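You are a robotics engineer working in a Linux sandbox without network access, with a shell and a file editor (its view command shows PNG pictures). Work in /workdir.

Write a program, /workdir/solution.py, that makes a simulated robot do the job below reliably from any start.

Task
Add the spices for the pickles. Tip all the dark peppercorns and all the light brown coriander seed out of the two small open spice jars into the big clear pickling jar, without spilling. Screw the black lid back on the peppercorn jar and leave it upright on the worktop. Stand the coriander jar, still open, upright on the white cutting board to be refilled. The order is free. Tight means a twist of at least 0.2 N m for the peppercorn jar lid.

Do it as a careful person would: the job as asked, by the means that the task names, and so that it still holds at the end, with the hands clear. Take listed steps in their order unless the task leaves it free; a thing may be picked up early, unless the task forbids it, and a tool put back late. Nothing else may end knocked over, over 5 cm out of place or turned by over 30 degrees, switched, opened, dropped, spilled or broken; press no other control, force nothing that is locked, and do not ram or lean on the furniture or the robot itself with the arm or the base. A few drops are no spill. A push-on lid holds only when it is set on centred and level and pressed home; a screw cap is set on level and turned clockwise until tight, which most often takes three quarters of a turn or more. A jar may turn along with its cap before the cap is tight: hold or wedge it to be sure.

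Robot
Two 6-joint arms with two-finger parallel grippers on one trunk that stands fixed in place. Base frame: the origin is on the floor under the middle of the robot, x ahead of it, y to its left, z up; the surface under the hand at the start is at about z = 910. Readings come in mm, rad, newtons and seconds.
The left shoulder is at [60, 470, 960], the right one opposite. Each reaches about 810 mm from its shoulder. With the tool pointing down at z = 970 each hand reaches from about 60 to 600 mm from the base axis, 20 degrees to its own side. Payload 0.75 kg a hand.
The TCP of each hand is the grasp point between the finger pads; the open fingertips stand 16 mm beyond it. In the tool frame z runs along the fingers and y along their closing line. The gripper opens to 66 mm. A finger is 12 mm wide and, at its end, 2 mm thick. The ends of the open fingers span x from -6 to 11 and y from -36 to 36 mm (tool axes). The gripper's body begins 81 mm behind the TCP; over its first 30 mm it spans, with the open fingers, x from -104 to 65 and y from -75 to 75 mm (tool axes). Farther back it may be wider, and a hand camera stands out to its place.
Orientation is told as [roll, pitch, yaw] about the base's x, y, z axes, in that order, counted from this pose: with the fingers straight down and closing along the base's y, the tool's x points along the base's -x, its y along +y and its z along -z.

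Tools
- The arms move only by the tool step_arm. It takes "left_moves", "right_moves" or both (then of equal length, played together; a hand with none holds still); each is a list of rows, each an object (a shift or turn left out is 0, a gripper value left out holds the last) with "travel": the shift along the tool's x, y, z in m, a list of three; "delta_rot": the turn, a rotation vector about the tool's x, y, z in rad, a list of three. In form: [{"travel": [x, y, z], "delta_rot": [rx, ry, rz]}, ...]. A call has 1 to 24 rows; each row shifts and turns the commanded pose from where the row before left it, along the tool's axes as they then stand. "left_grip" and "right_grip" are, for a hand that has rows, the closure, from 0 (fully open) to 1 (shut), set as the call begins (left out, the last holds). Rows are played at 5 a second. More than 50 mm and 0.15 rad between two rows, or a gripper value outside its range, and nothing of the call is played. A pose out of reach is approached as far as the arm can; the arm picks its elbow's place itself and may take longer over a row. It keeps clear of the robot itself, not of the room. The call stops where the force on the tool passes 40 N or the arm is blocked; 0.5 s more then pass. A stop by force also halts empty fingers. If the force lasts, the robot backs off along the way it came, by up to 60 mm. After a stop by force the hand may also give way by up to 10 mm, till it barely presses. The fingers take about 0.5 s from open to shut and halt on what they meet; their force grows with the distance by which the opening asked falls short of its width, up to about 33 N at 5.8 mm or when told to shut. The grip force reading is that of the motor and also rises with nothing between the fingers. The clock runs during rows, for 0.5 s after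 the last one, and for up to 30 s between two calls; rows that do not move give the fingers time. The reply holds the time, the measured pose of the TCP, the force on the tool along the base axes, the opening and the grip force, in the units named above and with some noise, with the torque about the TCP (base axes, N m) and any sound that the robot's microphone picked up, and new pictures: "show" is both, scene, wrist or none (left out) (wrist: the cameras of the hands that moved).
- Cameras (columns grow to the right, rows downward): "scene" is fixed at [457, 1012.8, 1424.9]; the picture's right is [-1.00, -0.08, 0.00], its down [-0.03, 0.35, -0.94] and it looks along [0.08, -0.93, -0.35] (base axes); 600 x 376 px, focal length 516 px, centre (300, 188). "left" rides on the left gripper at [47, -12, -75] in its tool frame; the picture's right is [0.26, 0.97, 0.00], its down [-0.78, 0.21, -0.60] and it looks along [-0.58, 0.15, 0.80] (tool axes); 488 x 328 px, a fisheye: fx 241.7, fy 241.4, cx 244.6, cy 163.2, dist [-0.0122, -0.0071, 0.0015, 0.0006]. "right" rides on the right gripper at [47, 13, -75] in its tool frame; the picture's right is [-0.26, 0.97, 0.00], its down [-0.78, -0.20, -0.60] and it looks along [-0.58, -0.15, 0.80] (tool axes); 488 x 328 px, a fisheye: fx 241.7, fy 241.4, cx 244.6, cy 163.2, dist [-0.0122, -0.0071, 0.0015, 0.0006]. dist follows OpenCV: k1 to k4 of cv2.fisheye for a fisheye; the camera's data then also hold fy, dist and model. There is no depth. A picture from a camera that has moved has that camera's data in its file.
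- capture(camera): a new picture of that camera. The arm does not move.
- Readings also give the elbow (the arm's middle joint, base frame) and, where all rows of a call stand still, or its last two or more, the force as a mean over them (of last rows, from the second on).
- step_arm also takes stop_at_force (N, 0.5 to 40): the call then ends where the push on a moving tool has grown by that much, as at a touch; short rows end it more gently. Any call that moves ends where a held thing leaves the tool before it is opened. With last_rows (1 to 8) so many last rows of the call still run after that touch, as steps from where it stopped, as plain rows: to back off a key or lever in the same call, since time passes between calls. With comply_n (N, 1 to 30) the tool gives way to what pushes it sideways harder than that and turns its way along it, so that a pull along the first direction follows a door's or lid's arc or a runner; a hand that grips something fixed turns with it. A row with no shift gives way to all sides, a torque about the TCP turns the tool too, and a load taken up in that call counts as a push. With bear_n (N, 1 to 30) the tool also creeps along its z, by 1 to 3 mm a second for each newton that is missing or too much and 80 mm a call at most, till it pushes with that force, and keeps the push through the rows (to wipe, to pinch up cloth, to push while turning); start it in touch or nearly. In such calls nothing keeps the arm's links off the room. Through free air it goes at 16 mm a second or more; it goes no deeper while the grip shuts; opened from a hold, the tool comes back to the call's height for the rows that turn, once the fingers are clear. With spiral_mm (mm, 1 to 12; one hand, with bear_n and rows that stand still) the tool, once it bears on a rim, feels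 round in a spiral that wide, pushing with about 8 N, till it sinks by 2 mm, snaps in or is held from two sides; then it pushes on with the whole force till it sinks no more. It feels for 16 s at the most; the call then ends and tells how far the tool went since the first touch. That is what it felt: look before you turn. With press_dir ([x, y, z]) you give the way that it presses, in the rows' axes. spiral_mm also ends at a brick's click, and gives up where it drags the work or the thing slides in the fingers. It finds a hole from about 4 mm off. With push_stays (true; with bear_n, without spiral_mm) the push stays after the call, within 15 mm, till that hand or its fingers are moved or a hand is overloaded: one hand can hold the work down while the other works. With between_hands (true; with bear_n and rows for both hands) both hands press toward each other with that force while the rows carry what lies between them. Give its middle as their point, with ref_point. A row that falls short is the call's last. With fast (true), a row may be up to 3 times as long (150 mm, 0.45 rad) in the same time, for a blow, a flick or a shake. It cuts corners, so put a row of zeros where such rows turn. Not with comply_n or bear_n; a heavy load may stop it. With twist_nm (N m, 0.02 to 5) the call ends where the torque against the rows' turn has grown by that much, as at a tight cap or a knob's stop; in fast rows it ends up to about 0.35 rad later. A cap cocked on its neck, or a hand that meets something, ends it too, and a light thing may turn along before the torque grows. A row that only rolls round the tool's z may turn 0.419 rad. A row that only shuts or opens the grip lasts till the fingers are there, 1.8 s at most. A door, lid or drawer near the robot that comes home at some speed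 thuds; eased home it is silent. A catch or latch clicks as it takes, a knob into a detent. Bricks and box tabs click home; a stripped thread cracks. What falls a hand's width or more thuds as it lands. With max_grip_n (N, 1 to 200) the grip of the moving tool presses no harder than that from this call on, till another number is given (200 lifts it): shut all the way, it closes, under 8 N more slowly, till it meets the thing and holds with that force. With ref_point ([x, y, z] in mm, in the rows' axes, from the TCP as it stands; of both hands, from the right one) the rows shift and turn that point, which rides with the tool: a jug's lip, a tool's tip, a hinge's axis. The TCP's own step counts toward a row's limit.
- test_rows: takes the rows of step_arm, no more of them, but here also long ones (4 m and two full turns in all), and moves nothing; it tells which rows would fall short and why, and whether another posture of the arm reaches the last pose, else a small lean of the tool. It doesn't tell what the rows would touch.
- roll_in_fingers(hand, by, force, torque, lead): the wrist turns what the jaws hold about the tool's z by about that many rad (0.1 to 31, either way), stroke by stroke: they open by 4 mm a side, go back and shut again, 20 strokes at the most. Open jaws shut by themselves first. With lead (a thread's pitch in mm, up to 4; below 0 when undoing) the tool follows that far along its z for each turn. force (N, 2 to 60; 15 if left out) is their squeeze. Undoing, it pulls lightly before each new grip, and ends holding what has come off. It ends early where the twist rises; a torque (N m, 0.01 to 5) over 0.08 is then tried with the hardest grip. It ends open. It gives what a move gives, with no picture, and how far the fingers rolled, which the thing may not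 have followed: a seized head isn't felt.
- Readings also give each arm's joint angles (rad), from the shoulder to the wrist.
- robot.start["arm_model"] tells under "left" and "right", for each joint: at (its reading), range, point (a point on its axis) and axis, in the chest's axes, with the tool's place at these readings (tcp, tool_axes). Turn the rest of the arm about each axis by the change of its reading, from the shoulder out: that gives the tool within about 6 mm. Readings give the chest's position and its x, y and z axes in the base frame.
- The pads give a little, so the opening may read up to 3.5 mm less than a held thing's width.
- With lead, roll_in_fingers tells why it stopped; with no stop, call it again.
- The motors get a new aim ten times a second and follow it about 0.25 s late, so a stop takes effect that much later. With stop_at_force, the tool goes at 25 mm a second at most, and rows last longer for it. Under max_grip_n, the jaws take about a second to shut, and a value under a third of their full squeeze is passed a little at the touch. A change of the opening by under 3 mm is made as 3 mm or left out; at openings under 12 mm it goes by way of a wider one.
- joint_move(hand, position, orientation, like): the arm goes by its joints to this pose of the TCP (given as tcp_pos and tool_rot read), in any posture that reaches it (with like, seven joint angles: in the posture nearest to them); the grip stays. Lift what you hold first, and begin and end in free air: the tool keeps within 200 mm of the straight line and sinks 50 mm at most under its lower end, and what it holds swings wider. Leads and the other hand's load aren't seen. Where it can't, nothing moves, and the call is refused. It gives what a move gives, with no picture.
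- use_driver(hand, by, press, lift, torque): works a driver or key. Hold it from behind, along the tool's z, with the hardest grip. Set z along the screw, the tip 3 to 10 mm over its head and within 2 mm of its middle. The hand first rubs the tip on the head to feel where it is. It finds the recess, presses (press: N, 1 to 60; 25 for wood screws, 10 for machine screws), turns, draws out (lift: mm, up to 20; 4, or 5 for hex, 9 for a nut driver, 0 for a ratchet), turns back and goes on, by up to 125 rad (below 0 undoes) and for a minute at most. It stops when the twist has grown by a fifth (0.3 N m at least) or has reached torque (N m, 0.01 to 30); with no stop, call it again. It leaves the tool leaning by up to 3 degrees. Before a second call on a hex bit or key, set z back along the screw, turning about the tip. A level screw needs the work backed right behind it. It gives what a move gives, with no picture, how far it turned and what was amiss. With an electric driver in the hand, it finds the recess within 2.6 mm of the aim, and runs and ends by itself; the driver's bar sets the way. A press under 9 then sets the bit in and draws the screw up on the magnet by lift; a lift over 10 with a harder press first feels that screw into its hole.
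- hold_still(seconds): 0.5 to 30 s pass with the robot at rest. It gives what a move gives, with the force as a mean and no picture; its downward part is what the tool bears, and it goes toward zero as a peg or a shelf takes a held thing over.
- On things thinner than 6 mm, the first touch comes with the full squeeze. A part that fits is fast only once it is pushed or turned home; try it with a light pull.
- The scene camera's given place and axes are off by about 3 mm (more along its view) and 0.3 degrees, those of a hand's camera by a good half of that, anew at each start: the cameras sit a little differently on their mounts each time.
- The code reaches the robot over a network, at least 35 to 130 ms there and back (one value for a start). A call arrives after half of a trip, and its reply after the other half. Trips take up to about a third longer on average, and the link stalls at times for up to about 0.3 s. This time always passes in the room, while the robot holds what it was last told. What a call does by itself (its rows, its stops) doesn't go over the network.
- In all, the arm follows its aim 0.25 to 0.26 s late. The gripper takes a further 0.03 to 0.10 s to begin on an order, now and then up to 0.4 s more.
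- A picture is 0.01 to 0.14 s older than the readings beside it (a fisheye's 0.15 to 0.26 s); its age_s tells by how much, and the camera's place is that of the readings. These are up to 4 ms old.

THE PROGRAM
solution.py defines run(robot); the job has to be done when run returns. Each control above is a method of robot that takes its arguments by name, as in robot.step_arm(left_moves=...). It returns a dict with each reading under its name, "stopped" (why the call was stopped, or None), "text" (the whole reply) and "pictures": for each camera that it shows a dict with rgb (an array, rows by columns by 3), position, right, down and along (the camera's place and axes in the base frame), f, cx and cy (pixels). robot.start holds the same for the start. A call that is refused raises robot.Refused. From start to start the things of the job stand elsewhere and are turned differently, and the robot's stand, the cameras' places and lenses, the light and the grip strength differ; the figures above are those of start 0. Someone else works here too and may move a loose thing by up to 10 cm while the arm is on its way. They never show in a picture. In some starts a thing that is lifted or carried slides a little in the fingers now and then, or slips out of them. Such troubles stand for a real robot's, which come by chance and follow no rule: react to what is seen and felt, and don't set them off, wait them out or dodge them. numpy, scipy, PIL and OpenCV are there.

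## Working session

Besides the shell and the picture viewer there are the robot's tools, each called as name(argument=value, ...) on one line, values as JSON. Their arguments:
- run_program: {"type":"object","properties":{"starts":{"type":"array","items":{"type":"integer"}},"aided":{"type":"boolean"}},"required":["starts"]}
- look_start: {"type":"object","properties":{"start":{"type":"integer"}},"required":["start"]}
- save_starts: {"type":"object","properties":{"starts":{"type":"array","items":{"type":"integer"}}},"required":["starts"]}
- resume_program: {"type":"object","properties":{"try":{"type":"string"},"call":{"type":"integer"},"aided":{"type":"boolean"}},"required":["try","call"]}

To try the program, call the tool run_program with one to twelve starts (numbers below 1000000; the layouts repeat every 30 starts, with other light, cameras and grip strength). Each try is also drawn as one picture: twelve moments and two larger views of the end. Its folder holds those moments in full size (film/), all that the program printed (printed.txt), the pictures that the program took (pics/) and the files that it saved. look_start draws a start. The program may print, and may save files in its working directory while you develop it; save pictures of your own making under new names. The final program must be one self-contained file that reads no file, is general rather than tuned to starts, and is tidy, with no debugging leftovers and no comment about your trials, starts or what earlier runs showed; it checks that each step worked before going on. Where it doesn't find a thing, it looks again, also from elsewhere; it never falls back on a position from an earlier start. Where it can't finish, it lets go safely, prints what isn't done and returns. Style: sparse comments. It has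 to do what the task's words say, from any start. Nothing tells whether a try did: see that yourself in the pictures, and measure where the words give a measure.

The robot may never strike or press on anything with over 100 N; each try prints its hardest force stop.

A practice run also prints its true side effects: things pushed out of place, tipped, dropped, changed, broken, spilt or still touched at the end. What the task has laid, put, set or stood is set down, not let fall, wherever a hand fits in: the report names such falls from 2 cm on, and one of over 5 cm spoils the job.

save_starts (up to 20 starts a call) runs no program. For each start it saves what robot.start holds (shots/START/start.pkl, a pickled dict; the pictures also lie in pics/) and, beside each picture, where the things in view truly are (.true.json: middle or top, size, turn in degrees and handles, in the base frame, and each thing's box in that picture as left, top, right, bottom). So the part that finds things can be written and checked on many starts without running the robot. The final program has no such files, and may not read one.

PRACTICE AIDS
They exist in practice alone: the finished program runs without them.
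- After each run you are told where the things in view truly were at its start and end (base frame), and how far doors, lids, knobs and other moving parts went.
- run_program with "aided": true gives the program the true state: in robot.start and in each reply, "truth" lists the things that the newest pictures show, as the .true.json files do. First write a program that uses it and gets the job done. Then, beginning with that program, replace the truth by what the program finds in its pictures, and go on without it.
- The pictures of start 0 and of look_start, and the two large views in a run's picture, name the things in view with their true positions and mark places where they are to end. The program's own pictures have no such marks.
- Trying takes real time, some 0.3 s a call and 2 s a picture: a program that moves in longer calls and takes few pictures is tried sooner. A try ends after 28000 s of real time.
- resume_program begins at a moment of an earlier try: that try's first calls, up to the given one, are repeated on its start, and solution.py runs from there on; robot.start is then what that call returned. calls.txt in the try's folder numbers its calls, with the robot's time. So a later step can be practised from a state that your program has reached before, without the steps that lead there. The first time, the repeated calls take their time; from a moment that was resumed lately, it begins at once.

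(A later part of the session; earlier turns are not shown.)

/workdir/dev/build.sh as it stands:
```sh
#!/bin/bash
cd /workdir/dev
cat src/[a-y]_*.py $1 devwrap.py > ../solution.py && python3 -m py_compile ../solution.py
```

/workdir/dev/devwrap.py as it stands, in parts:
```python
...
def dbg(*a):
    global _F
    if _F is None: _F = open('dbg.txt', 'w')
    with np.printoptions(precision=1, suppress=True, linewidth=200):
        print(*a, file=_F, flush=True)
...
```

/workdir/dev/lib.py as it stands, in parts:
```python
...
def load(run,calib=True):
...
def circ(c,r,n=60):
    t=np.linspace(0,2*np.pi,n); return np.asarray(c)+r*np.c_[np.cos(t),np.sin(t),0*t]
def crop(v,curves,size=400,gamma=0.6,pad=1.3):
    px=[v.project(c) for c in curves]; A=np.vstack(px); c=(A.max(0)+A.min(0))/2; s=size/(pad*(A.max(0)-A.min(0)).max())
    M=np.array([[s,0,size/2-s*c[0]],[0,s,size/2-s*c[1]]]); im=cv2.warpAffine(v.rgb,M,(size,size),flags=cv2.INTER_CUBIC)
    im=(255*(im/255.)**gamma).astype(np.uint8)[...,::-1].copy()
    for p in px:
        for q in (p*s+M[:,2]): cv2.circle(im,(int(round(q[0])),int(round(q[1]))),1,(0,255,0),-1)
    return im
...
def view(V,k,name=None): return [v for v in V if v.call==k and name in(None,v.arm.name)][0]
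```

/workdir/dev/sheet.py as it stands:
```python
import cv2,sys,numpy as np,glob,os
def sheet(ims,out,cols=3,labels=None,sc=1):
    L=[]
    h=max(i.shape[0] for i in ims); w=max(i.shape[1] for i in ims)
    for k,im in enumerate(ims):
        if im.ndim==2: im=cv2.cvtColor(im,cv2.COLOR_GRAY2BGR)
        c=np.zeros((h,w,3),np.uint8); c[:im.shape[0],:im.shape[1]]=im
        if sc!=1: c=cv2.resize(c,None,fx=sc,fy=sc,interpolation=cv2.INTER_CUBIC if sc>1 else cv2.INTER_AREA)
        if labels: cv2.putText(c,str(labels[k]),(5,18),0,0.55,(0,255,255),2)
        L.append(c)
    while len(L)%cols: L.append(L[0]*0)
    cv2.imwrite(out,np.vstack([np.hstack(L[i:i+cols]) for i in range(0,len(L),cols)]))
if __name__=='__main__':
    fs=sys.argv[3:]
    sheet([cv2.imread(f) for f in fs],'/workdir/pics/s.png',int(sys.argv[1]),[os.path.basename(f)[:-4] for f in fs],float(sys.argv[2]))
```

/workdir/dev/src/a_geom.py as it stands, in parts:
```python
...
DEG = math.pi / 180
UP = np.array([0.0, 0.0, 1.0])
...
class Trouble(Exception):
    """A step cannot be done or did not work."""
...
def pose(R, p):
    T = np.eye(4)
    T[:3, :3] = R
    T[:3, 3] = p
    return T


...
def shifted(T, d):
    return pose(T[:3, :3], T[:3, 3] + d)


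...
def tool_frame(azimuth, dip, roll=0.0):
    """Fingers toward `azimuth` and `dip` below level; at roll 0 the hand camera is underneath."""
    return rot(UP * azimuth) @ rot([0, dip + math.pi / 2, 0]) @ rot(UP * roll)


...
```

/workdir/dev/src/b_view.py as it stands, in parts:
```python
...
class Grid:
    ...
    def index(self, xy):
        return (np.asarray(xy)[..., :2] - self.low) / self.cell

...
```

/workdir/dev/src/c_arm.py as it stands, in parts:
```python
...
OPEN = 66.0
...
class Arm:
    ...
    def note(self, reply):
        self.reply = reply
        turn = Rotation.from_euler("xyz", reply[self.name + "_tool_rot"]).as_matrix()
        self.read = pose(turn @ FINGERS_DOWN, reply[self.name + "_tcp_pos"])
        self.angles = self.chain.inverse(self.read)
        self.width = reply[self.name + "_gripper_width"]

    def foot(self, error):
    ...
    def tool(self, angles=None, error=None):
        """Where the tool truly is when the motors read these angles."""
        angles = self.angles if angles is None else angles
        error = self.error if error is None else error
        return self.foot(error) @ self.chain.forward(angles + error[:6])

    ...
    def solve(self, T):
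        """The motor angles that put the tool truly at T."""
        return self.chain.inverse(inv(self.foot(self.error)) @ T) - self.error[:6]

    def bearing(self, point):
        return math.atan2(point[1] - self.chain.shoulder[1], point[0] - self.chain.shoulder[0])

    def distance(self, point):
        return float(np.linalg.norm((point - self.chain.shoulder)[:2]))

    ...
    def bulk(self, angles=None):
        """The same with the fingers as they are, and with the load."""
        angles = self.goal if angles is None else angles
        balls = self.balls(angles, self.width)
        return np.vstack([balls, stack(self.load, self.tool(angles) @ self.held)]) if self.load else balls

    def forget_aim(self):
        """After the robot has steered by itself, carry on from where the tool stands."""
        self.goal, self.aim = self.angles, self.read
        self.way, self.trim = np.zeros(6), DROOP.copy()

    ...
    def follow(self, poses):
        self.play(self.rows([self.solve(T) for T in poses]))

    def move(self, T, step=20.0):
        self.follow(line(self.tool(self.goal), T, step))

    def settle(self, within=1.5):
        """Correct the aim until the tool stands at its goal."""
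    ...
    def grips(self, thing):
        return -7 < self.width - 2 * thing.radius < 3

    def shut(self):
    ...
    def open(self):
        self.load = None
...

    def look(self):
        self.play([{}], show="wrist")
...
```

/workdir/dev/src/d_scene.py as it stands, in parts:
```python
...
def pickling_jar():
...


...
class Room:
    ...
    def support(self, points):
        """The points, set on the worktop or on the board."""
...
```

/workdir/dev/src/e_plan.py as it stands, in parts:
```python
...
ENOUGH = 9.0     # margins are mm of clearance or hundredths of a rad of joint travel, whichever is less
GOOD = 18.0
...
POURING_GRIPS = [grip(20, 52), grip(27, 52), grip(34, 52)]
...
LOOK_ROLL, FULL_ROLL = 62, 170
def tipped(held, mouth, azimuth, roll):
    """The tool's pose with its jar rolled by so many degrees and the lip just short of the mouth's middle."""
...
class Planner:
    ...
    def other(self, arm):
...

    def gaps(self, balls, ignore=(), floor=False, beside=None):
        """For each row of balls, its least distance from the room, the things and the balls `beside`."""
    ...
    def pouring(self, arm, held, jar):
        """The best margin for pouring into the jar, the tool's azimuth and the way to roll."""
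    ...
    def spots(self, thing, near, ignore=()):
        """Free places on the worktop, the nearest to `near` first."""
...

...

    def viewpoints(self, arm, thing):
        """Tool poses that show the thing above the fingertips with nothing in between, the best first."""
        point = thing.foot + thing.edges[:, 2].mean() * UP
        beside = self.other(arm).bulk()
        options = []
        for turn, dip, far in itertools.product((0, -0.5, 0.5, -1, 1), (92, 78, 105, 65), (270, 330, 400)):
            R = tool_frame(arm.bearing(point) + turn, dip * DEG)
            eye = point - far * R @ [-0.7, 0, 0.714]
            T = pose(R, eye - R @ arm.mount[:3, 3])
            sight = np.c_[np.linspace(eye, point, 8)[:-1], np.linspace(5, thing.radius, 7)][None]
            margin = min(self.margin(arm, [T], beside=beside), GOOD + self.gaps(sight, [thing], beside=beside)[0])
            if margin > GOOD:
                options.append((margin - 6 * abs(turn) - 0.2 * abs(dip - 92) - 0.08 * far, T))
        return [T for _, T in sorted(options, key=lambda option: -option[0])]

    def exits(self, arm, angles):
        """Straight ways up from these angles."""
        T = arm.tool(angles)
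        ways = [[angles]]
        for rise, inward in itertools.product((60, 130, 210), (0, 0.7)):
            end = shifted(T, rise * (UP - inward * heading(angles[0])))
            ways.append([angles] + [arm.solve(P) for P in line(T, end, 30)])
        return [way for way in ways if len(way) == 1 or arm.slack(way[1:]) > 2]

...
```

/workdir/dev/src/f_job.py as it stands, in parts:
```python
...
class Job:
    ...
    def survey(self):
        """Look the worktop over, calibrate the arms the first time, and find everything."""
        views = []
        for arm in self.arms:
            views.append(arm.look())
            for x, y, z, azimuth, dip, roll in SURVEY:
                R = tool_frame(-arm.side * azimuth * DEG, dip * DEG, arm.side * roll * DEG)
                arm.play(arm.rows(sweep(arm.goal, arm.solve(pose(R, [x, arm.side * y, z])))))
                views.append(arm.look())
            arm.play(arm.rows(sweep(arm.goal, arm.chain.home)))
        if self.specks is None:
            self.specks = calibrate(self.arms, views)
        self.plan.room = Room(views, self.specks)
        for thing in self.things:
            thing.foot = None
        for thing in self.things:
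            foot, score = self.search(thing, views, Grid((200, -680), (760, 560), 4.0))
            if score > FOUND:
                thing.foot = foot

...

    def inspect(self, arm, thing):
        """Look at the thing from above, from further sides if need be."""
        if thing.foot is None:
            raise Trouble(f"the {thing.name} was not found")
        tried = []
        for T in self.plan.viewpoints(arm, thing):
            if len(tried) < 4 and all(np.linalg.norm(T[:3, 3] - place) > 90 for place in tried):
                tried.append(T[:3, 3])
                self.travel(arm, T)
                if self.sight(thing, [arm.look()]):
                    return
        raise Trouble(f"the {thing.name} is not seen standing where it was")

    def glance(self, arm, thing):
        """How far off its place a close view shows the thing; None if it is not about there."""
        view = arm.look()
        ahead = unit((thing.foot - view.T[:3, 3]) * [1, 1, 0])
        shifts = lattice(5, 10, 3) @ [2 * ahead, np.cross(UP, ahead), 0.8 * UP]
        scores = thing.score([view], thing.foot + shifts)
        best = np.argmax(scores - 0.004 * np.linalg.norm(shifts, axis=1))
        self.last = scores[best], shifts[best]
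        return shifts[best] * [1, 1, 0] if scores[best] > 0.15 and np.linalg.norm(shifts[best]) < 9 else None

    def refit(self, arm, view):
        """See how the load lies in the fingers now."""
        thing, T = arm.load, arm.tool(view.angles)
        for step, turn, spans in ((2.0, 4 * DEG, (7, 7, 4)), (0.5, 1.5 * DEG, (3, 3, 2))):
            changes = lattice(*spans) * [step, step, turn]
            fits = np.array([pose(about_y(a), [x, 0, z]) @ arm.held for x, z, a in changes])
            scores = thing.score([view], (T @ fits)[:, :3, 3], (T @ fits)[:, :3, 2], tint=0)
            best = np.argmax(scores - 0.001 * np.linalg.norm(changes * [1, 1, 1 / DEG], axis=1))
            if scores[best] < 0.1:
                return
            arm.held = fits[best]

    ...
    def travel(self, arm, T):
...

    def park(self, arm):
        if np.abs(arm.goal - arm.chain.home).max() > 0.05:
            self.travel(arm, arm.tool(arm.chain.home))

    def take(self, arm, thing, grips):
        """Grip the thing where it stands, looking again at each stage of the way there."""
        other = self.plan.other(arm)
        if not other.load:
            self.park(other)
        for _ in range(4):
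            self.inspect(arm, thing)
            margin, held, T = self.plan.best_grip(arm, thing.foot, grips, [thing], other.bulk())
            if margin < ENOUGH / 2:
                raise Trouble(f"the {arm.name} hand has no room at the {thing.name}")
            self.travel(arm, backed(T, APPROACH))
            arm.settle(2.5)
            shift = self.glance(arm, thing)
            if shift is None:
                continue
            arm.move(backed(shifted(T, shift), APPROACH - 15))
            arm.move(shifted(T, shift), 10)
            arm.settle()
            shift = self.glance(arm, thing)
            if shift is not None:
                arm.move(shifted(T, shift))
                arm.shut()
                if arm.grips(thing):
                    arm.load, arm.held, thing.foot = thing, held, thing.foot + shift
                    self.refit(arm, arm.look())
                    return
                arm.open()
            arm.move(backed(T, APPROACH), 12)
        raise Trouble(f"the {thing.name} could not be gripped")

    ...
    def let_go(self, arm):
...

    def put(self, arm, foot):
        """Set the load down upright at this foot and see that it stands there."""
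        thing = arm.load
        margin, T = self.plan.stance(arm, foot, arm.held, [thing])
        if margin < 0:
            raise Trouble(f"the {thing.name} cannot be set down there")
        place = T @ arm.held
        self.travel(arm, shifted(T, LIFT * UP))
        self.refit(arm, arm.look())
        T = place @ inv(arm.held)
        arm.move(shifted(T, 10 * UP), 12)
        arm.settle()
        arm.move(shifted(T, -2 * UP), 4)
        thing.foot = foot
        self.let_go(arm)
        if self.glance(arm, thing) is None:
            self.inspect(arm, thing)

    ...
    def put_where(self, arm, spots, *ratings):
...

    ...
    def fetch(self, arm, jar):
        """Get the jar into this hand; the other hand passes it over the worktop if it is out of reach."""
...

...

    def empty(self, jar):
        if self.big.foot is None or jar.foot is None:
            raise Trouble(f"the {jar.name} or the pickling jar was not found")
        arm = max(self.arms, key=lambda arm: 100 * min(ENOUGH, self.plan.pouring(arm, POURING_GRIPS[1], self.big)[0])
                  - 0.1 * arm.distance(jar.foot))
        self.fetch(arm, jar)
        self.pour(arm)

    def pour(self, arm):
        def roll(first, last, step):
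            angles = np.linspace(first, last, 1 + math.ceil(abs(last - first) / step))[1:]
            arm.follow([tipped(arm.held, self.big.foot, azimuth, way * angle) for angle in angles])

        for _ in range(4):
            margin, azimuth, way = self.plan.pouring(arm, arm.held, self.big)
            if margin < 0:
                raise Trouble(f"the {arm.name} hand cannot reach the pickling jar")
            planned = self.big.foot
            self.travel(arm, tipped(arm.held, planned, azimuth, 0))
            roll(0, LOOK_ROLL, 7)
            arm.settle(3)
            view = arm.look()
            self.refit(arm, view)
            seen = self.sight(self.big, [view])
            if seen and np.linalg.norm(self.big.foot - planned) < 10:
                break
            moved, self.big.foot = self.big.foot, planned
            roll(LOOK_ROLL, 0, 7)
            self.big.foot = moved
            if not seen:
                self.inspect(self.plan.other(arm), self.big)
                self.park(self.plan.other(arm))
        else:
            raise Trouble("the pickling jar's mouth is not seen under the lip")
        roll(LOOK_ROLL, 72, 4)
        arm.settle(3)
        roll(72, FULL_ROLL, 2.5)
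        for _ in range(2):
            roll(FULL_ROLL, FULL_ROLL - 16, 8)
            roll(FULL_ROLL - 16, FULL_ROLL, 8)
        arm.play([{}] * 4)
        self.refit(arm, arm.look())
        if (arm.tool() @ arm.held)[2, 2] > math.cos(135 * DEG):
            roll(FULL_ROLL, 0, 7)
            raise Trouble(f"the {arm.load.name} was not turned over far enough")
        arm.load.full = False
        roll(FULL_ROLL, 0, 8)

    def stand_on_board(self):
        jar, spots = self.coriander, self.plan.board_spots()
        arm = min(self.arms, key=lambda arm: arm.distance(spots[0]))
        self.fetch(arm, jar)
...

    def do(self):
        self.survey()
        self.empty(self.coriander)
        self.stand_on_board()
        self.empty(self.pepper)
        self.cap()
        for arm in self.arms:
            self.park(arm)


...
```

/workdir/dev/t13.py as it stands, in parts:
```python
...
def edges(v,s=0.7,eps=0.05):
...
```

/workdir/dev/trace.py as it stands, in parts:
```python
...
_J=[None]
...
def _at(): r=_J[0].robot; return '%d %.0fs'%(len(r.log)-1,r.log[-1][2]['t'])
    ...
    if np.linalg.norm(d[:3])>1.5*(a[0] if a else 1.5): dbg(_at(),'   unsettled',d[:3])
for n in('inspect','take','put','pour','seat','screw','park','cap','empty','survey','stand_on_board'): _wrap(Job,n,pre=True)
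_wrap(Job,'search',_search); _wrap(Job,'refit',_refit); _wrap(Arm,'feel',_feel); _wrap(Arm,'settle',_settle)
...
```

View /workdir/pics/s.png

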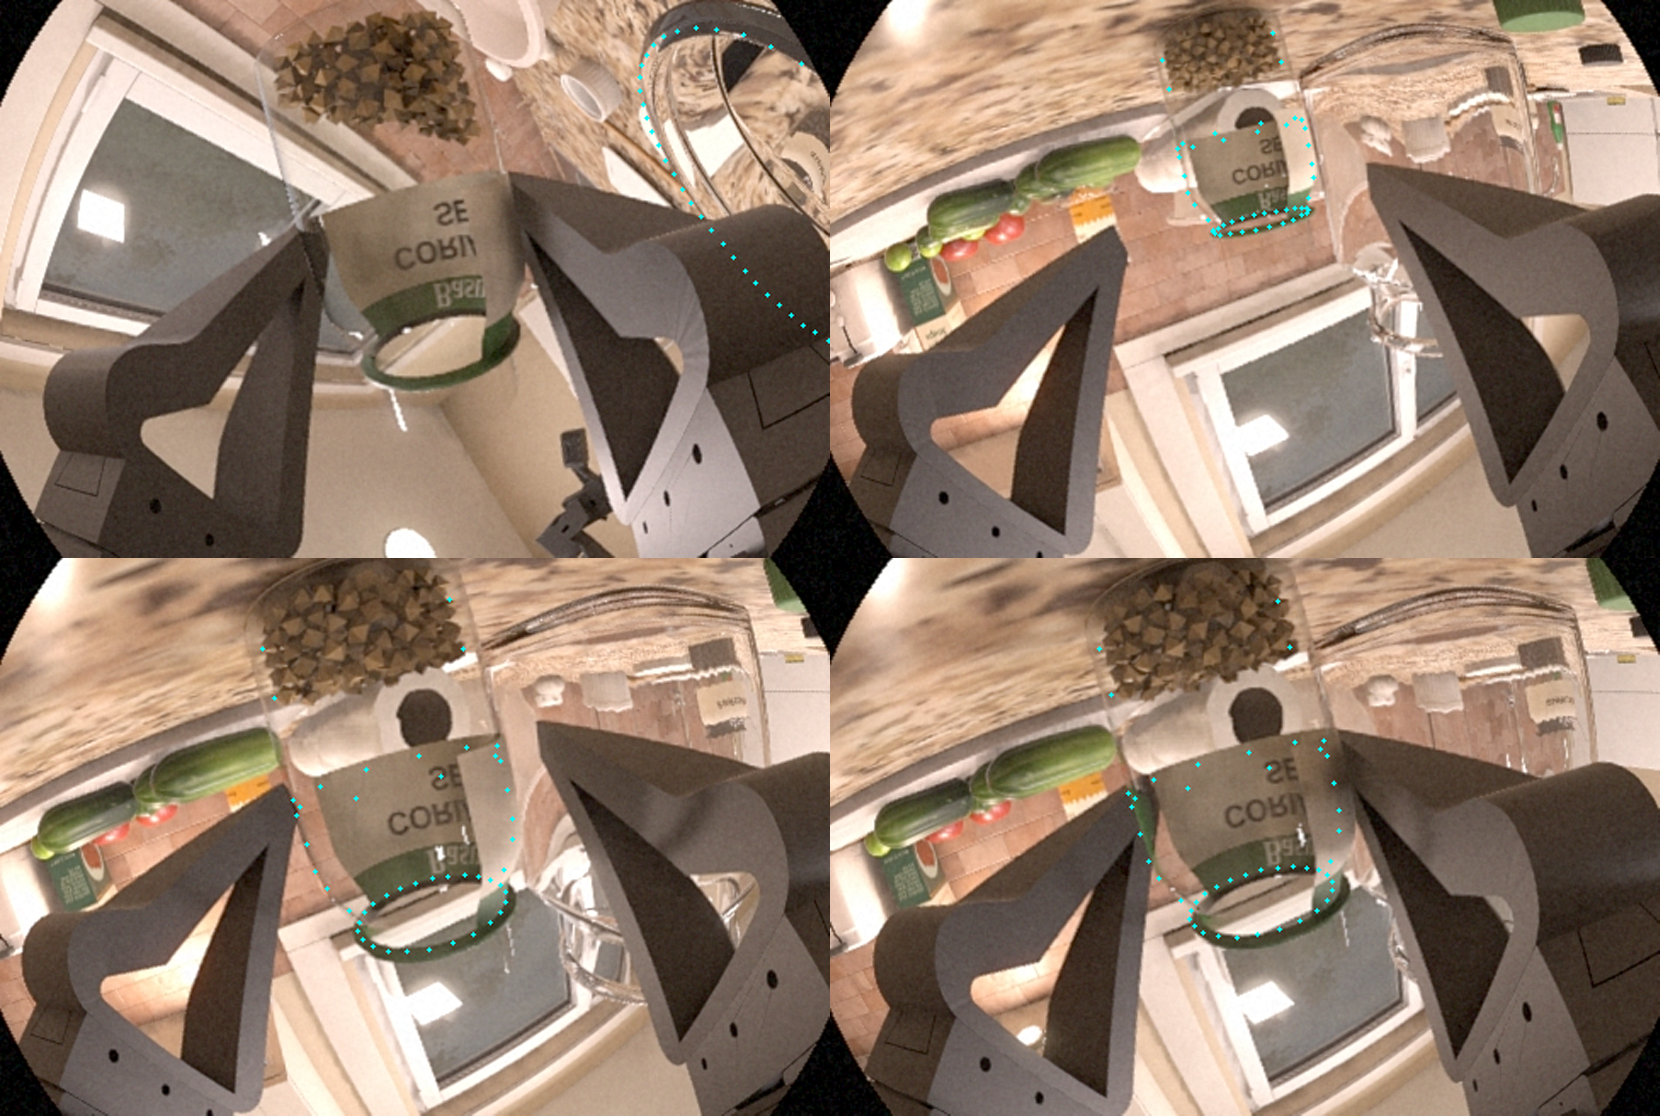

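```bash
cd /workdir/dev
python3 - <<'E'
p='src/c_arm.py'; s=open(p).read()
s=s.replace('''        self.width = reply[self.name + "_gripper_width"]
''','''        self.width, self.squeeze = reply[self.name + "_gripper_width"], reply[self.name + "_finger_force"]
''')
s=s.replace('''        return -7 < self.width - 2 * thing.radius < 3
''','''        return -6 < self.width - 2 * thing.radius < 3 and self.squeeze > 8
''')
open(p,'w').write(s)

p='src/e_plan.py'; s=open(p).read()
old=s[s.index("    def viewpoints("):s.index("    def exits(")]
s=s.replace(old,'''    def viewpoints(self, arm, thing, beside):
        """Tool poses that show the thing between the fingers with nothing in the way, the best first."""
        point = thing.foot + thing.edges[:, 2].mean() * UP
        options = []
        for turn, dip, far in itertools.product((0, -0.5, 0.5, -1, 1), (92, 78, 105, 68), (270, 330, 400, 470)):
            R = tool_frame(arm.bearing(point) + turn, dip * DEG)
            eye = point - far * R @ [-0.7, 0, 0.714]
            T = pose(R, eye - R @ arm.mount[:3, 3])
            sight = np.c_[np.linspace(eye, point, 8)[:-1], np.linspace(5, 22, 7)][None]
            margin = self.margin(arm, [T], beside=beside)
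            if margin > GOOD and self.gaps(sight, [thing], beside=self.other(arm).bulk())[0] > 0:
                options.append((margin - 6 * abs(turn) - 0.2 * abs(dip - 92) - 0.08 * far, T))
        return [T for _, T in sorted(options, key=lambda option: -option[0])]

''')
open(p,'w').write(s)

p='src/f_job.py'; s=open(p).read()
old=s[s.index("    def inspect("):s.index("    def glance(")]
s=s.replace(old,'''    def inspect(self, arm, thing, keep_free=()):
        """Look at the thing from above, from further sides if need be."""
        tried = []
        for T in self.plan.viewpoints(arm, thing, np.vstack([self.plan.other(arm).bulk(), *keep_free])):
            if len(tried) < 4 and all(np.linalg.norm(T[:3, 3] - place) > 90 for place in tried):
                tried.append(T[:3, 3])
                self.travel(arm, T)
                if self.sight(thing, [arm.look()]):
                    return
        thing.foot = None
        raise Trouble(f"the {thing.name} is not seen standing where it was")

''')
s=s.replace("scores - 0.001 * np.linalg.norm(changes","scores - 0.004 * np.linalg.norm(changes")
s=s.replace('''                    arm.load, arm.held, thing.foot = thing, held, thing.foot + shift
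                    self.refit(arm, arm.look())
''','''                    arm.load, arm.held, thing.foot = thing, held, thing.foot + shift
                    arm.look()
''')
s=s.replace('''        arm.move(shifted(T, -2 * UP), 4)
''','''        arm.move(shifted(T, -4 * UP), 4)
''')
old=s[s.index("    def empty("):s.index("        roll(LOOK_ROLL, 72, 4)")]
s=s.replace(old,'''    def empty(self, jar):
        arm = max(self.arms, key=lambda arm: 100 * min(ENOUGH, self.plan.pouring(arm, POURING_GRIPS[1], self.big)[0])
                  - 0.1 * arm.distance(jar.foot))
        self.fetch(arm, jar)
        self.pour(arm, self.plan.other(arm))

    def pour(self, arm, watcher):
        """Tip the load out while the other hand's camera watches the pickling jar."""
        def poses(first, last, step):
            angles = np.linspace(first, last, 1 + math.ceil(abs(last - first) / step))
            return [tipped(arm.held, mouth, azimuth, way * angle) for angle in angles]

        def roll(first, last, step):
            arm.follow(poses(first, last, step)[1:])

        def stays():
            return np.linalg.norm(self.big.foot - mouth) < 10

        for _ in range(4):
            mouth = self.big.foot
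            margin, azimuth, way = self.plan.pouring(arm, arm.held, self.big)
            if margin < 0:
                raise Trouble(f"the {arm.name} hand cannot reach the pickling jar")
            self.inspect(watcher, self.big, [arm.bulk(arm.solve(T)) for T in poses(0, FULL_ROLL, 35)])
            if not stays():
                continue
            self.travel(arm, tipped(arm.held, mouth, azimuth, 0))
            roll(0, LOOK_ROLL, 7)
            arm.settle(3)
            self.refit(arm, arm.look())
            if self.sight(self.big, [watcher.look()]) and stays():
                mouth = self.big.foot
                break
            roll(LOOK_ROLL, 0, 7)
        else:
            raise Trouble("the pickling jar's mouth is not seen under the lip")
''')
s=s.replace('''        roll(72, FULL_ROLL, 2.5)
''','''        roll(72, 120, 2.5)
        watcher.look(); arm.look()
        roll(120, FULL_ROLL, 2.5)
''')
s=s.replace('''        roll(FULL_ROLL, 0, 8)

''','''        roll(FULL_ROLL, 0, 8)
        arm.look()
        self.park(watcher)

''')
old=s[s.index("    def do(self):"):]
s=s.replace(old,'''    # ---- when something goes wrong

    def release(self, arm):
        """Free the hand: what it still holds is set down first."""
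        arm.forget_aim()
        thing, T = arm.load, arm.tool()
        if thing:
            below = self.plan.room.support((T @ arm.held)[None, :3, 3])[0]
            if arm.grips(thing) and (T @ arm.held)[2, 3] > below[2] + 5:
                self.put_where(arm, self.plan.spots(thing, below))
                return
            arm.load, thing.foot = None, below
            if thing.height > 50 and 25 < arm.width < 42:
                arm.move(shifted(T, min(0, below[2] + 82 - T[2, 3]) * UP), 4)
        if arm.width < OPEN - 3 or self.plan.gaps(arm.bulk()[None])[0] < ENOUGH:
            self.let_go(arm)

    def clear_hands(self):
        for arm in sorted(self.arms, key=lambda arm: -arm.tool()[2, 3]):
            self.release(arm)

    def attempt(self, step, *needs):
        """Try a step a few times, with a new survey where a thing that it needs is lost."""
        for _ in range(5):
            try:
                if self.plan.room is None or any(thing.foot is None for thing in needs):
                    self.survey()
                for thing in needs:
                    if thing.foot is None:
                        raise Trouble(f"the {thing.name} is not found")
                step()
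                return True
            except Trouble as trouble:
                print("Trouble:", trouble)
                self.clear_hands()
        return False

    def do(self):
        self.attempt(lambda: self.empty(self.coriander), self.coriander, self.big) and \\
        self.attempt(self.stand_on_board, self.coriander) and \\
        self.attempt(lambda: self.empty(self.pepper), self.pepper, self.big) and \\
        self.attempt(self.cap, self.pepper, self.lid)
        for arm in self.arms:
            self.park(arm)


def run(robot):
    Job(robot).do()
''')
s=s.replace('''        views = []
        for arm in self.arms:
            views.append(arm.look())''','''        views = []
        for arm in self.arms:
            self.park(arm)
        for arm in self.arms:
            views.append(arm.look())''')
s=s.replace("np.abs(arm.goal - arm.chain.home).max() > 0.05","self.plan.room and np.abs(arm.goal - arm.chain.home).max() > 0.05")
open(p,'w').write(s)
s=open('trace.py').read()
s=s.replace("'survey','stand_on_board')","'survey','stand_on_board','release')")
s+='''_print=print
def print(*a,**k):
    if 'file' not in k and _J[0]: dbg(_at(),'PRINT',*a)
    _print(*a,**k)
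'''
open('trace.py','w').write(s)
E
./build.sh trace.py
```

```text
(no output)
```

run_program(starts=[3,8], aided=true)

```text
start 3: the program ran to its end; ended at 515 s after 262 calls; force stops 1, the hardest at 46 N; side effects: pepper jar is still touched; pepper jar/cap is still touched; picture: runs/019_start3/film.png
truly, at the start (base frame, mm): peppercorn jar middle [410.0, 227.0, 956.0], turned 93.0 degrees; pickling jar middle [472.0, 14.0, 1005.0], turned 79.0 degrees; coriander jar middle [465.0, -210.0, 956.0], turned 103.0 degrees; cutting board top [699.0, -360.0, 920.0], turned -90.0 degrees; pickling cucumber middle [610.0, -337.0, 934.0], turned -132.0 degrees; pickling cucumber middle [586.0, -239.0, 935.0], turned -112.0 degrees; top drawer middle [509.0, 428.0, 784.0], slid to 0.0 (shut 0.0, open 475.0); peppercorn jar lid middle [380.0, 120.0, 917.0], turned -90.0 degrees; pickling cucumber middle [617.0, -255.0, 934.0], turned -113.0 degrees; jar lid middle [650.0, 340.0, 916.0], turned -90.0 degrees
truly, at the end (base frame, mm): peppercorn jar middle [326.0, 201.0, 957.0], turned -32.0 degrees; pickling jar middle [472.0, 14.0, 1005.0], turned 80.0 degrees; coriander jar middle [649.0, -464.0, 966.0], turned 130.0 degrees; peppercorn jar lid middle [328.0, 200.0, 1000.0], turned -116.0 degrees; jar lid middle [650.0, 340.0, 916.0], turned -90.0 degrees
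truly, parts that move: top drawer slides from 0 (shut) to 475 (open) mm: 0 at the start, 0 to 0 on the way, 0 at the end; kitchen scale tare button slides from 0 (shut) to 2 (open) mm: -0 at the start, -0 to -0 on the way, -0 at the end; browning dial turns from 0 (shut) to 250 (open) degrees: 0 at the start, 0 to 0 on the way, 0 at the end; cancel button slides from 0 (shut) to 2 (open) mm: -0 at the start, -0 to -0 on the way, -0 at the end; second drawer slides from 0 (shut) to 475 (open) mm: 0 at the start, 0 to 0 on the way, 0 at the end
Trouble: stopped in row 6 (left hand): the held thing left the tool; the commanded pose is now the measured one
Trouble: the peppercorn jar has slipped out of the fingers
EXC Trouble('stopped in row 2 (left hand): the force on the tool passed its limit at 46 N (the readings are from after the stop); the commanded pose is now the measured one')

start 8: the program ran to its end; ended at 259 s after 122 calls; force stops 0; side effects: pepper jar is still touched; picture: runs/019_start8/film.png
truly, at the start (base frame, mm): peppercorn jar middle [435.0, 218.0, 956.0], turned -70.0 degrees; pickling jar middle [420.0, 54.0, 1005.0], turned -177.0 degrees; coriander jar middle [377.0, -95.0, 956.0], turned 158.0 degrees; peppercorn jar lid middle [330.0, 220.0, 917.0], turned -90.0 degrees; jar lid middle [600.0, 440.0, 916.0], turned -90.0 degrees; kitchen scale tare button middle [574.0, 665.0, 929.0], slid to -0.0 (shut 0.0, open 2.0); pickling cucumber middle [560.0, -237.0, 934.0], turned -132.0 degrees
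truly, at the end (base frame, mm): peppercorn jar middle [399.0, 80.0, 1183.0], turned -90.0 degrees; pickling jar middle [420.0, 54.0, 1005.0], turned -176.0 degrees; coriander jar middle [583.0, -365.0, 966.0], turned 161.0 degrees; cutting board top [649.0, -260.0, 920.0], turned -90.0 degrees; coriander jar lid middle [305.0, 20.0, 917.0], turned -90.0 degrees; pickling cucumber middle [536.0, -139.0, 935.0], turned -112.0 degrees; peppercorn jar lid middle [330.0, 220.0, 917.0], turned -90.0 degrees; pickling cucumber middle [567.0, -155.0, 934.0], turned -113.0 degrees; pickling cucumber middle [560.0, -237.0, 934.0], turned -132.0 degrees; paper towel roll middle [641.0, -31.0, 945.0], turned 177.0 degrees; paper towel middle [613.0, -6.0, 910.0], its own corners [[511.0, 62.0, 910.0], [497.0, -47.0, 910.0], [715.0, -73.0, 910.0], [729.0, 36.0, 910.0]], 100% lying open; pickling cucumber middle [659.0, -213.0, 936.0], turned 173.0 degrees; pickling cucumber middle [673.0, -175.0, 936.0], turned 166.0 degrees; pickling cucumber middle [689.0, -124.0, 935.0], turned -178.0 degrees; pickling cucumber middle [661.0, -261.0, 935.0], turned -174.0 degrees; cutting board middle [649.0, -279.0, 915.0], turned -90.0 degrees
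truly, parts that move: kitchen scale tare button slides from 0 (shut) to 2 (open) mm: -0 at the start, -0 to -0 on the way, -0 at the end; wall cupboard light button slides from 0 (shut) to 2 (open) mm: -0 at the start, -0 to -0 on the way, -0 at the end; top drawer slides from 0 (shut) to 475 (open) mm: 0 at the start, 0 to 0 on the way, 0 at the end
Trouble: the pickling jar's mouth is not seen under the lip
EXC Trouble('the left arm has no clear way')
```

```bash
cd /workdir/runs; tail -n +7 019_start3/dbg.txt | cut -c1-210 | head -90
```

```text
40 87s    search peppercorn jar 18 140 0.22 [412.  227.2 910. ] err [2.  0.2] 
40 87s    search green lid 18 140 0.37 [354.9 -80.  910. ] err [-0.1  0. ] 
40 87s > empty coriander jar
40 87s > take right coriander jar 
40 87s > park left
40 87s > inspect right coriander jar
42 114s    search coriander jar 1 12 0.34 [ 465.7 -209.4  910. ] err [0.7 0.6] 
45 122s    glance coriander jar 0.35 [ 0.2 -1.   0. ] err [ 0.9 -0.4] 
51 127s    glance coriander jar 0.28 [ 0.2 -2.   2.4] err [ 0.9 -1.4] 
55 132s > pour right left
55 132s > inspect left pickling jar 
57 137s    search pickling jar 1 12 0.28 [473.3  11.7 910. ] err [ 1.3 -2.3] 
60 144s    refit coriander jar 0.30 foot [0.1 0.  3.4] -4.0 err [ 1.3  0.9 -0.8] tilt 61/60 w 44.6
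61 145s    search pickling jar 1 12 0.29 [472.5  13.3 910. ] err [ 0.5 -0.7] 
72 164s    refit coriander jar 0.24 foot [-0.5  0.  -0.5] 0.0 err [ 1.2 -0.5 -1.5] tilt 152/156 w 44.6
74 170s > park left
75 174s > stand_on_board
75 174s > put right [ 648. -464.  920.]
78 184s    refit coriander jar 0.25 foot [-0.3  0.  -9.2] 5.5 err [-0.7 -1.   2.5] tilt 6/7 w 43.7
84 192s    glance coriander jar 0.37 [5.4 2.8 2.4] err [4.4 2.8] 
84 192s > empty peppercorn jar
84 192s > take left peppercorn jar 
84 192s > park right
86 198s > inspect left peppercorn jar
88 202s    search peppercorn jar 1 12 0.36 [411.2 227.6 910. ] err [1.2 0.6] 
90 208s    glance peppercorn jar 0.36 [ 1.5 -1.3 -0.8] err [ 2.7 -0.7] 
95 213s    glance peppercorn jar 0.25 [-3.2  2.4 -2.4] err [-2.  3.] 
99 217s > pour left right
99 217s > inspect right pickling jar 
101 222s    search pickling jar 1 12 0.23 [464.   10.3 910. ] err [-8.  -3.7] 
102 224s    FEEL left {} stopped in row 6 (left hand): the held thing left the tool; the commanded pose is now the measured one None F [2.4, -2.4, 3.1] Mz 0.07 0.0 tcp [ 404.6  191.1 1180.7] roll 103
102 224s PRINT Trouble: stopped in row 6 (left hand): the held thing left the tool; the commanded pose is now the measured one
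102 224s > release left
104 228s > release right
104 228s > empty peppercorn jar
104 228s > take left peppercorn jar 
104 228s > park right
105 232s > inspect left peppercorn jar
107 237s    search peppercorn jar 1 12 0.34 [421.6 197.9 910. ] err [ 4.6 -3.1] 
109 243s    glance peppercorn jar 0.33 [ 2.8  0.1 -0.8] err [ 7.4 -3. ] 
113 247s    glance peppercorn jar 0.26 [-0.7 -0.8  1.6] err [ 3.9 -3.8] 
117 252s > pour left right
117 252s > inspect right pickling jar 
119 257s    search pickling jar 1 12 0.19 [474.7  14.6 910. ] err [2.7 0.6] 
119 257s    search pickling jar 1 130 0.23 [453.7 141.7 910. ] err [-18.3 127.7] 
119 257s > inspect right pickling jar 
121 259s    search pickling jar 1 12 0.05 [463.  137.4 910. ] err [ -9.  123.4] 
121 259s    search pickling jar 1 131 0.26 [461.8   9.8 910. ] err [-10.2  -4.2] 
121 259s > inspect right pickling jar 
123 262s    search pickling jar 1 12 0.20 [473.7  14.5 910. ] err [1.7 0.5] 
123 262s    search pickling jar 1 130 0.20 [447.5  29.6 910. ] err [-24.5  15.6] 
125 266s    search pickling jar 1 12 0.25 [472.6  13.8 910. ] err [ 0.6 -0.2] 
125 266s > inspect right pickling jar 
127 269s    search pickling jar 1 12 0.20 [473.3  12.5 910. ] err [ 1.3 -1.5] 
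133 279s    refit peppercorn jar 0.28 foot [ 0.   0.  -6.5] 0.0 err [-0.2  1.3 -0.2] tilt 60/60 w 44.0
134 280s    search pickling jar 1 12 0.23 [474.7  14.8 910. ] err [2.7 0.8] 
146 299s    refit peppercorn jar 0.27 foot [3.2 0.  2.7] -5.5 err [-0.2  2.5  4.9] tilt 150/155 w 44.0
148 305s > park right
149 310s > cap
149 310s > put left [328. 216. 910.]
151 315s    refit peppercorn jar 0.28 foot [-1.5  0.  -5.5] 0.0 err [-1.   4.4 -3.9] tilt 1/4 w 43.2
157 323s    glance peppercorn jar 0.31 [3.2 4.4 0. ] err [5.2 8.4] 
157 323s > take left black lid 
157 323s > park right
157 323s > inspect left black lid
160 331s    search black lid 1 12 0.59 [384.2 119.2 910. ] err [ 4.2 -0.8] 
164 340s    glance black lid 0.55 [-2.2 -0.2  2.4] err [ 2. -1.] 
168 344s    glance black lid 0.60 [-2.1 -0.9  1.6] err [ 2.1 -1.7] 
172 348s > put left [440. 184. 910.]
175 359s    refit black lid 0.38 foot [-1.   0.   0.4] -1.5 err [ 2.4 -1.   0.8] tilt 1/0 w 39.4
184 368s    glance black lid 0.49 [0.8 0.6 2.4] err [ 1.8 -0.4] 
184 368s > take right peppercorn jar 
184 368s > park left
185 373s > inspect right peppercorn jar
188 380s    search peppercorn jar 1 12 0.34 [326.4 213.2 910. ] err [0.4 1.2] 
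195 391s    glance peppercorn jar 0.34 [ 1.4 -1.4  0. ] err [ 1.8 -0.2] 
199 395s    glance peppercorn jar 0.21 [5.8 5.5 1.6] err [6.2 6.7] 
202 398s > take left black lid 
202 398s > inspect left black lid
204 401s    search black lid 1 12 0.56 [441.7 183.6 910. ] err [ 2.7 -1.4] 
208 409s    glance black lid 0.48 [-2.2  0.6 -1.6] err [ 0.5 -0.8] 
211 413s    glance black lid 0.42 [-0.7 -0.7  1.6] err [ 2.  -2.1] 
215 417s > seat left right 2.047041225006214
220 423s    refit black lid 0.21 foot [ 0.5  0.  -0. ] 1.5 err [ 2.2 -0.4  0.4] tilt 2/0 w 39.4
220 423s    search peppercorn jar 1 6 0.25 [330.6 211.2 910. ] err [ 4.6 -2.8] tilt 1
230 449s    FEEL left {'bear_n': 8, 'spiral_mm': 6} stopped in row 4 (left hand): it sank and bears again, or is held from two sides; the commanded pose is now the measured one None F [-0.8, 1.4, 2.5] Mz -0.03 
231 450s > screw left right 
232 455s    FEEL left {'twist_nm': 0.3} None None F [-2.5, 6.1, 9.8] Mz 0.17 0.08 tcp [ 333.9  210.8 1015.1] roll -5
239 474s    FEEL left {'twist_nm': 0.3} None None F [1.0, 1.1, 3.2] Mz 0.12 0.02 tcp [ 335.4  211.2 1007.7] roll -5
249 493s    FEEL left {'twist_nm': 0.3} None None F [-5.5, 3.5, -1.4] Mz 0.11 0.0 tcp [ 333.1  210.6 1011.1] roll -5
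```

```bash
cd /workdir/runs; tail -n +97 019_start3/dbg.txt | cut -c1-260 | head -30; echo; tail -n +9 019_start8/dbg.txt | cut -c1-180| grep -v "> inspect" | tail -n 42; python3 - <<'E'
import pickle
L=pickle.load(open('019_start3/log.pkl','rb'))
for i in range(96,105):
    n,k,r=L[i]; print(i,r['t'],{a:(len(b) if a.endswith('moves') else b) for a,b in k.items()},r['left_tcp_pos'],r['left_gripper_width'],r['left_finger_force'],[ (t['centre'],t['tilt']) for t in r.get('truth',[]) or [] if t['name']=='peppercorn jar'],[l for l in r['text'].split('\n') if 'sound' in l or 'hear' in l])
E
```

```text
260 513s    FEEL left {'twist_nm': 0.3} None None F [-9.8, 1.2, 1.1] Mz 0.64 -0.29 tcp [ 327.7  202.1 1012.1] roll -6
261 514s PRINT Trouble: the peppercorn jar has slipped out of the fingers
261 514s > release left
261 514s > put left [328. 200. 910.]
262 515s    FEEL left {} stopped in row 2 (left hand): the force on the tool passed its limit at 46 N (the readings are from after the stop); the commanded pose is now the measured one None F [-8.1, 6.6, -2.0] Mz 0.04 -0.21 tcp [ 328.4  201.2 1011.8] roll -5
262 515s PRINT EXC Trouble('stopped in row 2 (left hand): the force on the tool passed its limit at 46 N (the readings are from after the stop); the commanded pose is now the measured one')
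play:497 < travel:981 < put:1032 < put_where:1050 < release:1253 < clear_hands:1263 < attempt:1278 < do:1285 < run:1291 < run:1361 Trouble('stopped in row 2 (left hand): the force on the tool passed its limit at 46 N (the readings are from after the stop); the

40 89s > empty coriander jar
40 89s > take right coriander jar 
40 89s > park left
42 118s    search coriander jar 1 12 0.34 [379.5 -95.2 910. ] err [ 2.5 -0.2] 
47 127s    glance coriander jar 0.34 [-1.8 -0.8  0. ] err [ 0.7 -1. ] 
51 131s    glance coriander jar 0.18 [-5.6 -2.1 -2.4] err [-3.1 -2.3] 
55 136s > pour right left
57 141s    search pickling jar 1 12 0.28 [417.7  53.4 910. ] err [-2.3 -0.6] 
61 149s    refit coriander jar 0.21 foot [-2.9  0.   4. ] -5.5 err [-0.5 -2.   0.5] tilt 61/61 w 45.7
62 150s    search pickling jar 1 12 0.28 [418.2  52.9 910. ] err [-1.8 -1.1] 
73 169s    refit coriander jar 0.20 foot [0. 0. 0.] 0.0 err [-0.3 -1.8  0.2] tilt 150/156 w 45.7
75 175s > park left
76 179s > stand_on_board
76 179s > put right [ 584. -368.  920.]
79 189s    refit coriander jar 0.17 foot [-0.4  0.  -0.7] 1.5 err [-0.7 -2.5  0.5] tilt 1/5 w 45.7
85 197s    glance coriander jar 0.31 [-0.9  1.8  1.6] err [ 0.1 -1.2] 
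85 197s > empty peppercorn jar
85 197s > take left peppercorn jar 
85 197s > park right
88 206s    search peppercorn jar 1 12 0.38 [433.3 217.4 910. ] err [-1.7 -0.6] 
92 214s    glance peppercorn jar 0.28 [0.8 0.7 0.8] err [-0.9  0.1] 
96 218s    glance peppercorn jar 0.23 [-2.1  3.5 -2.4] err [-3.8  2.9] 
100 223s > pour left right
102 228s    search pickling jar 1 12 0.19 [415.   52.1 910. ] err [-5.  -1.9] 
102 228s    search pickling jar 1 131 0.19 [415.   52.1 910. ] err [-5.  -1.9] 
104 232s    search pickling jar 1 12 0.26 [416.4  52.6 910. ] err [-3.6 -1.4] 
109 240s    refit peppercorn jar 0.23 foot [2.2 0.  1.6] -2.5 err [-5.9  0.9 -0.6] tilt 61/61 w 45.9
110 241s    search pickling jar 1 12 0.25 [408.1  52.7 910. ] err [-11.9  -1.3] 
113 247s    search pickling jar 1 12 0.20 [410.1  47.6 910. ] err [-9.9 -6.4] 
116 251s    refit peppercorn jar 0.22 foot [0. 0. 0.] 0.0 err [-5.5  1.  -1.2] tilt 61/61 w 45.9
117 252s    search pickling jar 1 12 0.18 [408.6  46.2 910. ] err [-11.4  -7.8] 
117 252s    search pickling jar 1 130 0.21 [360.2  82.2 910. ] err [-59.8  28.2] 
120 257s    search pickling jar 1 12 0.18 [352.1  96.4 910. ] err [-67.9  42.4] 
120 257s    search pickling jar 1 130 0.24 [420.9  56.5 910. ] err [0.9 2.5] 
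122 259s    search pickling jar 1 12 0.18 [417.7  53.3 910. ] err [-2.3 -0.7] 
122 259s    search pickling jar 1 130 0.22 [429.4 155.9 910. ] err [  9.4 101.9] 
122 259s PRINT Trouble: the pickling jar's mouth is not seen under the lip
122 259s > release left
122 259s > put left [392.   8. 910.]
122 259s PRINT EXC Trouble('the left arm has no clear way')
route:867 < travel:981 < put:1032 < put_where:1050 < release:1253 < clear_hands:1263 < attempt:1278 < do:1284 < run:1291 < run:1361 Trouble('the left arm has no clear way')
96 213.4 {'left_moves': 1} [415.7, 239.0, 967.3] 65.9 0.0 [([410.0, 227.0, 956.0], 0)] []
97 214.8 {'left_moves': 3, 'left_grip': 1.0} [415.0, 239.5, 967.5] 45.6 32.7 [([410.0, 227.0, 957.0], 0)] []
98 215.5 {'left_moves': 1, 'show': 'wrist'} [414.9, 239.6, 967.5] 45.6 32.5 [([410.0, 227.0, 957.0], 0)] []
99 217.1 {'left_moves': 4} [414.6, 240.1, 1006.3] 45.6 33.0 [([411.0, 229.0, 995.0], 0)] []
100 221.1 {'right_moves': 17} [415.0, 239.6, 1008.0] 45.6 33.2 [([411.0, 229.0, 997.0], 0)] []
101 221.9 {'right_moves': 1, 'show': 'wrist'} [415.0, 239.5, 1008.3] 45.6 33.1 [([411.0, 229.0, 997.0], 0)] []
102 224.2 {'left_moves': 20} [408.0, 196.9, 1186.1] 0.0 25.3 [([418.0, 201.0, 957.0], 1)] ['heard: thud']
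103 225.8 {'left_moves': 3, 'left_grip': 0.0} [408.0, 196.8, 1186.0] 65.9 0.0 [([417.0, 201.0, 956.0], 0)] []
104 227.6 {'left_moves': 6} [362.7, 248.9, 1193.8] 65.9 0.1 [([417.0, 201.0, 956.0], 0)] []
```

View /workdir/runs/019_start3/film.png

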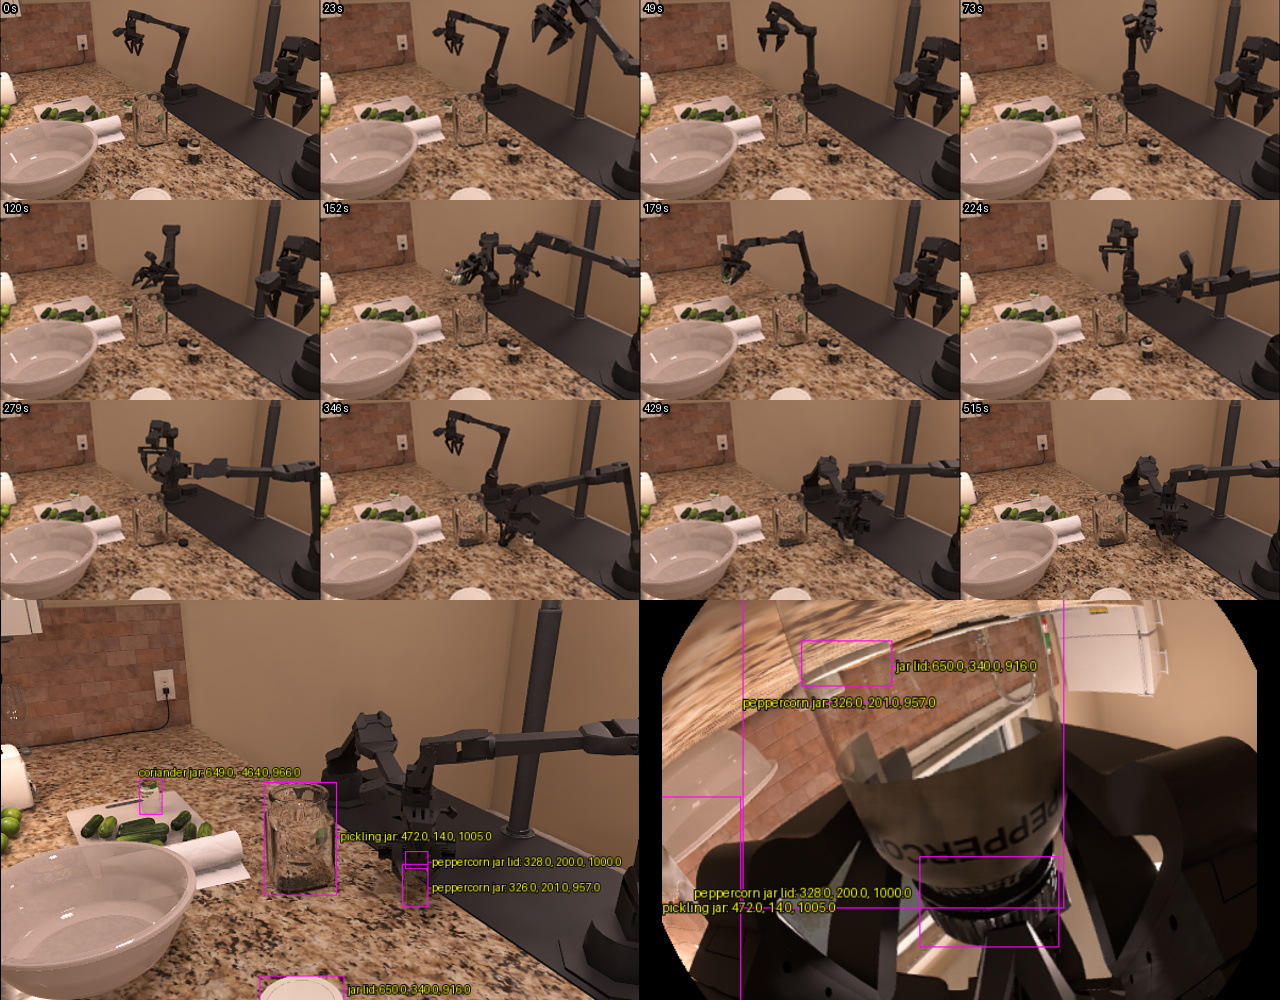

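```bash
cd /workdir/dev; ls -la --time-style=full-iso ../runs/019_start3 ../runs/019_start8 | grep -E "log.pkl|dbg|film.png|calls"; cat > t27.py <<'E'
exec(open('lib.py').read())
big=pickling_jar(); ims=[]
for run,ks,f in (('019_start3',(57,61,101,119,134),[474,13,910.]),('019_start8',(102,104,110,117),[419,53,910.])):
    L,arms,V=load(run); f=np.array(f)
    for k in ks:
        v=view(V,k); print(k,v.T[:3,3]-f)
        im=crop(v,[circ(f+191*UP,53,24),circ(f,80,2)],500,0.8,1.15); ims.append(im[::-1,::-1])
    if run.endswith('3'):
        for i in range(256,262):
            r=L[i][2]; print(i,r['right_gripper_width'],r['right_finger_force'],r['left_gripper_width'],r['left_finger_force'])
sheet(ims,'/workdir/pics/s.png',3,None,1)
E
python3 t27.py
```

```text
-rw-r--r--  1 agent agent     5351 1970-01-01 00:00:00.000000000 +0000 calls.txt
-rw-r--r--  1 agent agent     6979 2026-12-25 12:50:27.047733969 +0000 dbg.txt
-rw-r--r--  1 agent agent  1626571 1970-01-01 00:00:00.000000000 +0000 film.png
-rw-r--r--  1 agent agent 38766104 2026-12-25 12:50:27.067733970 +0000 log.pkl
-rw-r--r--  1 agent agent     2411 1970-01-01 00:00:00.000000000 +0000 calls.txt
-rw-r--r--  1 agent agent     3433 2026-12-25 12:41:51.539712226 +0000 dbg.txt
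-rw-r--r--  1 agent agent  1689797 1970-01-01 00:00:00.000000000 +0000 film.png
-rw-r--r--  1 agent agent 23332175 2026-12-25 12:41:51.551712227 +0000 log.pkl
57 [-166.38  180.44  294.28]
61 [-166.16  179.79  295.11]
101 [-163.48 -185.53  298.18]
119 [-168.4  -191.53  298.14]
134 [-159.22 -185.86  294.38]
256 43.2 33.1 65.9 0.0
257 43.2 32.6 65.9 0.1
258 43.2 32.9 65.9 0.0
259 42.9 32.9 38.9 33.0
260 40.5 30.4 38.9 32.9
261 40.5 31.5 38.9 33.2
102 [-144.01 -201.62  296.13]
104 [-274.9  -134.45  316.97]
110 [-275.18 -134.08  317.05]
117 [-152.58 -202.44  291.1 ]
```

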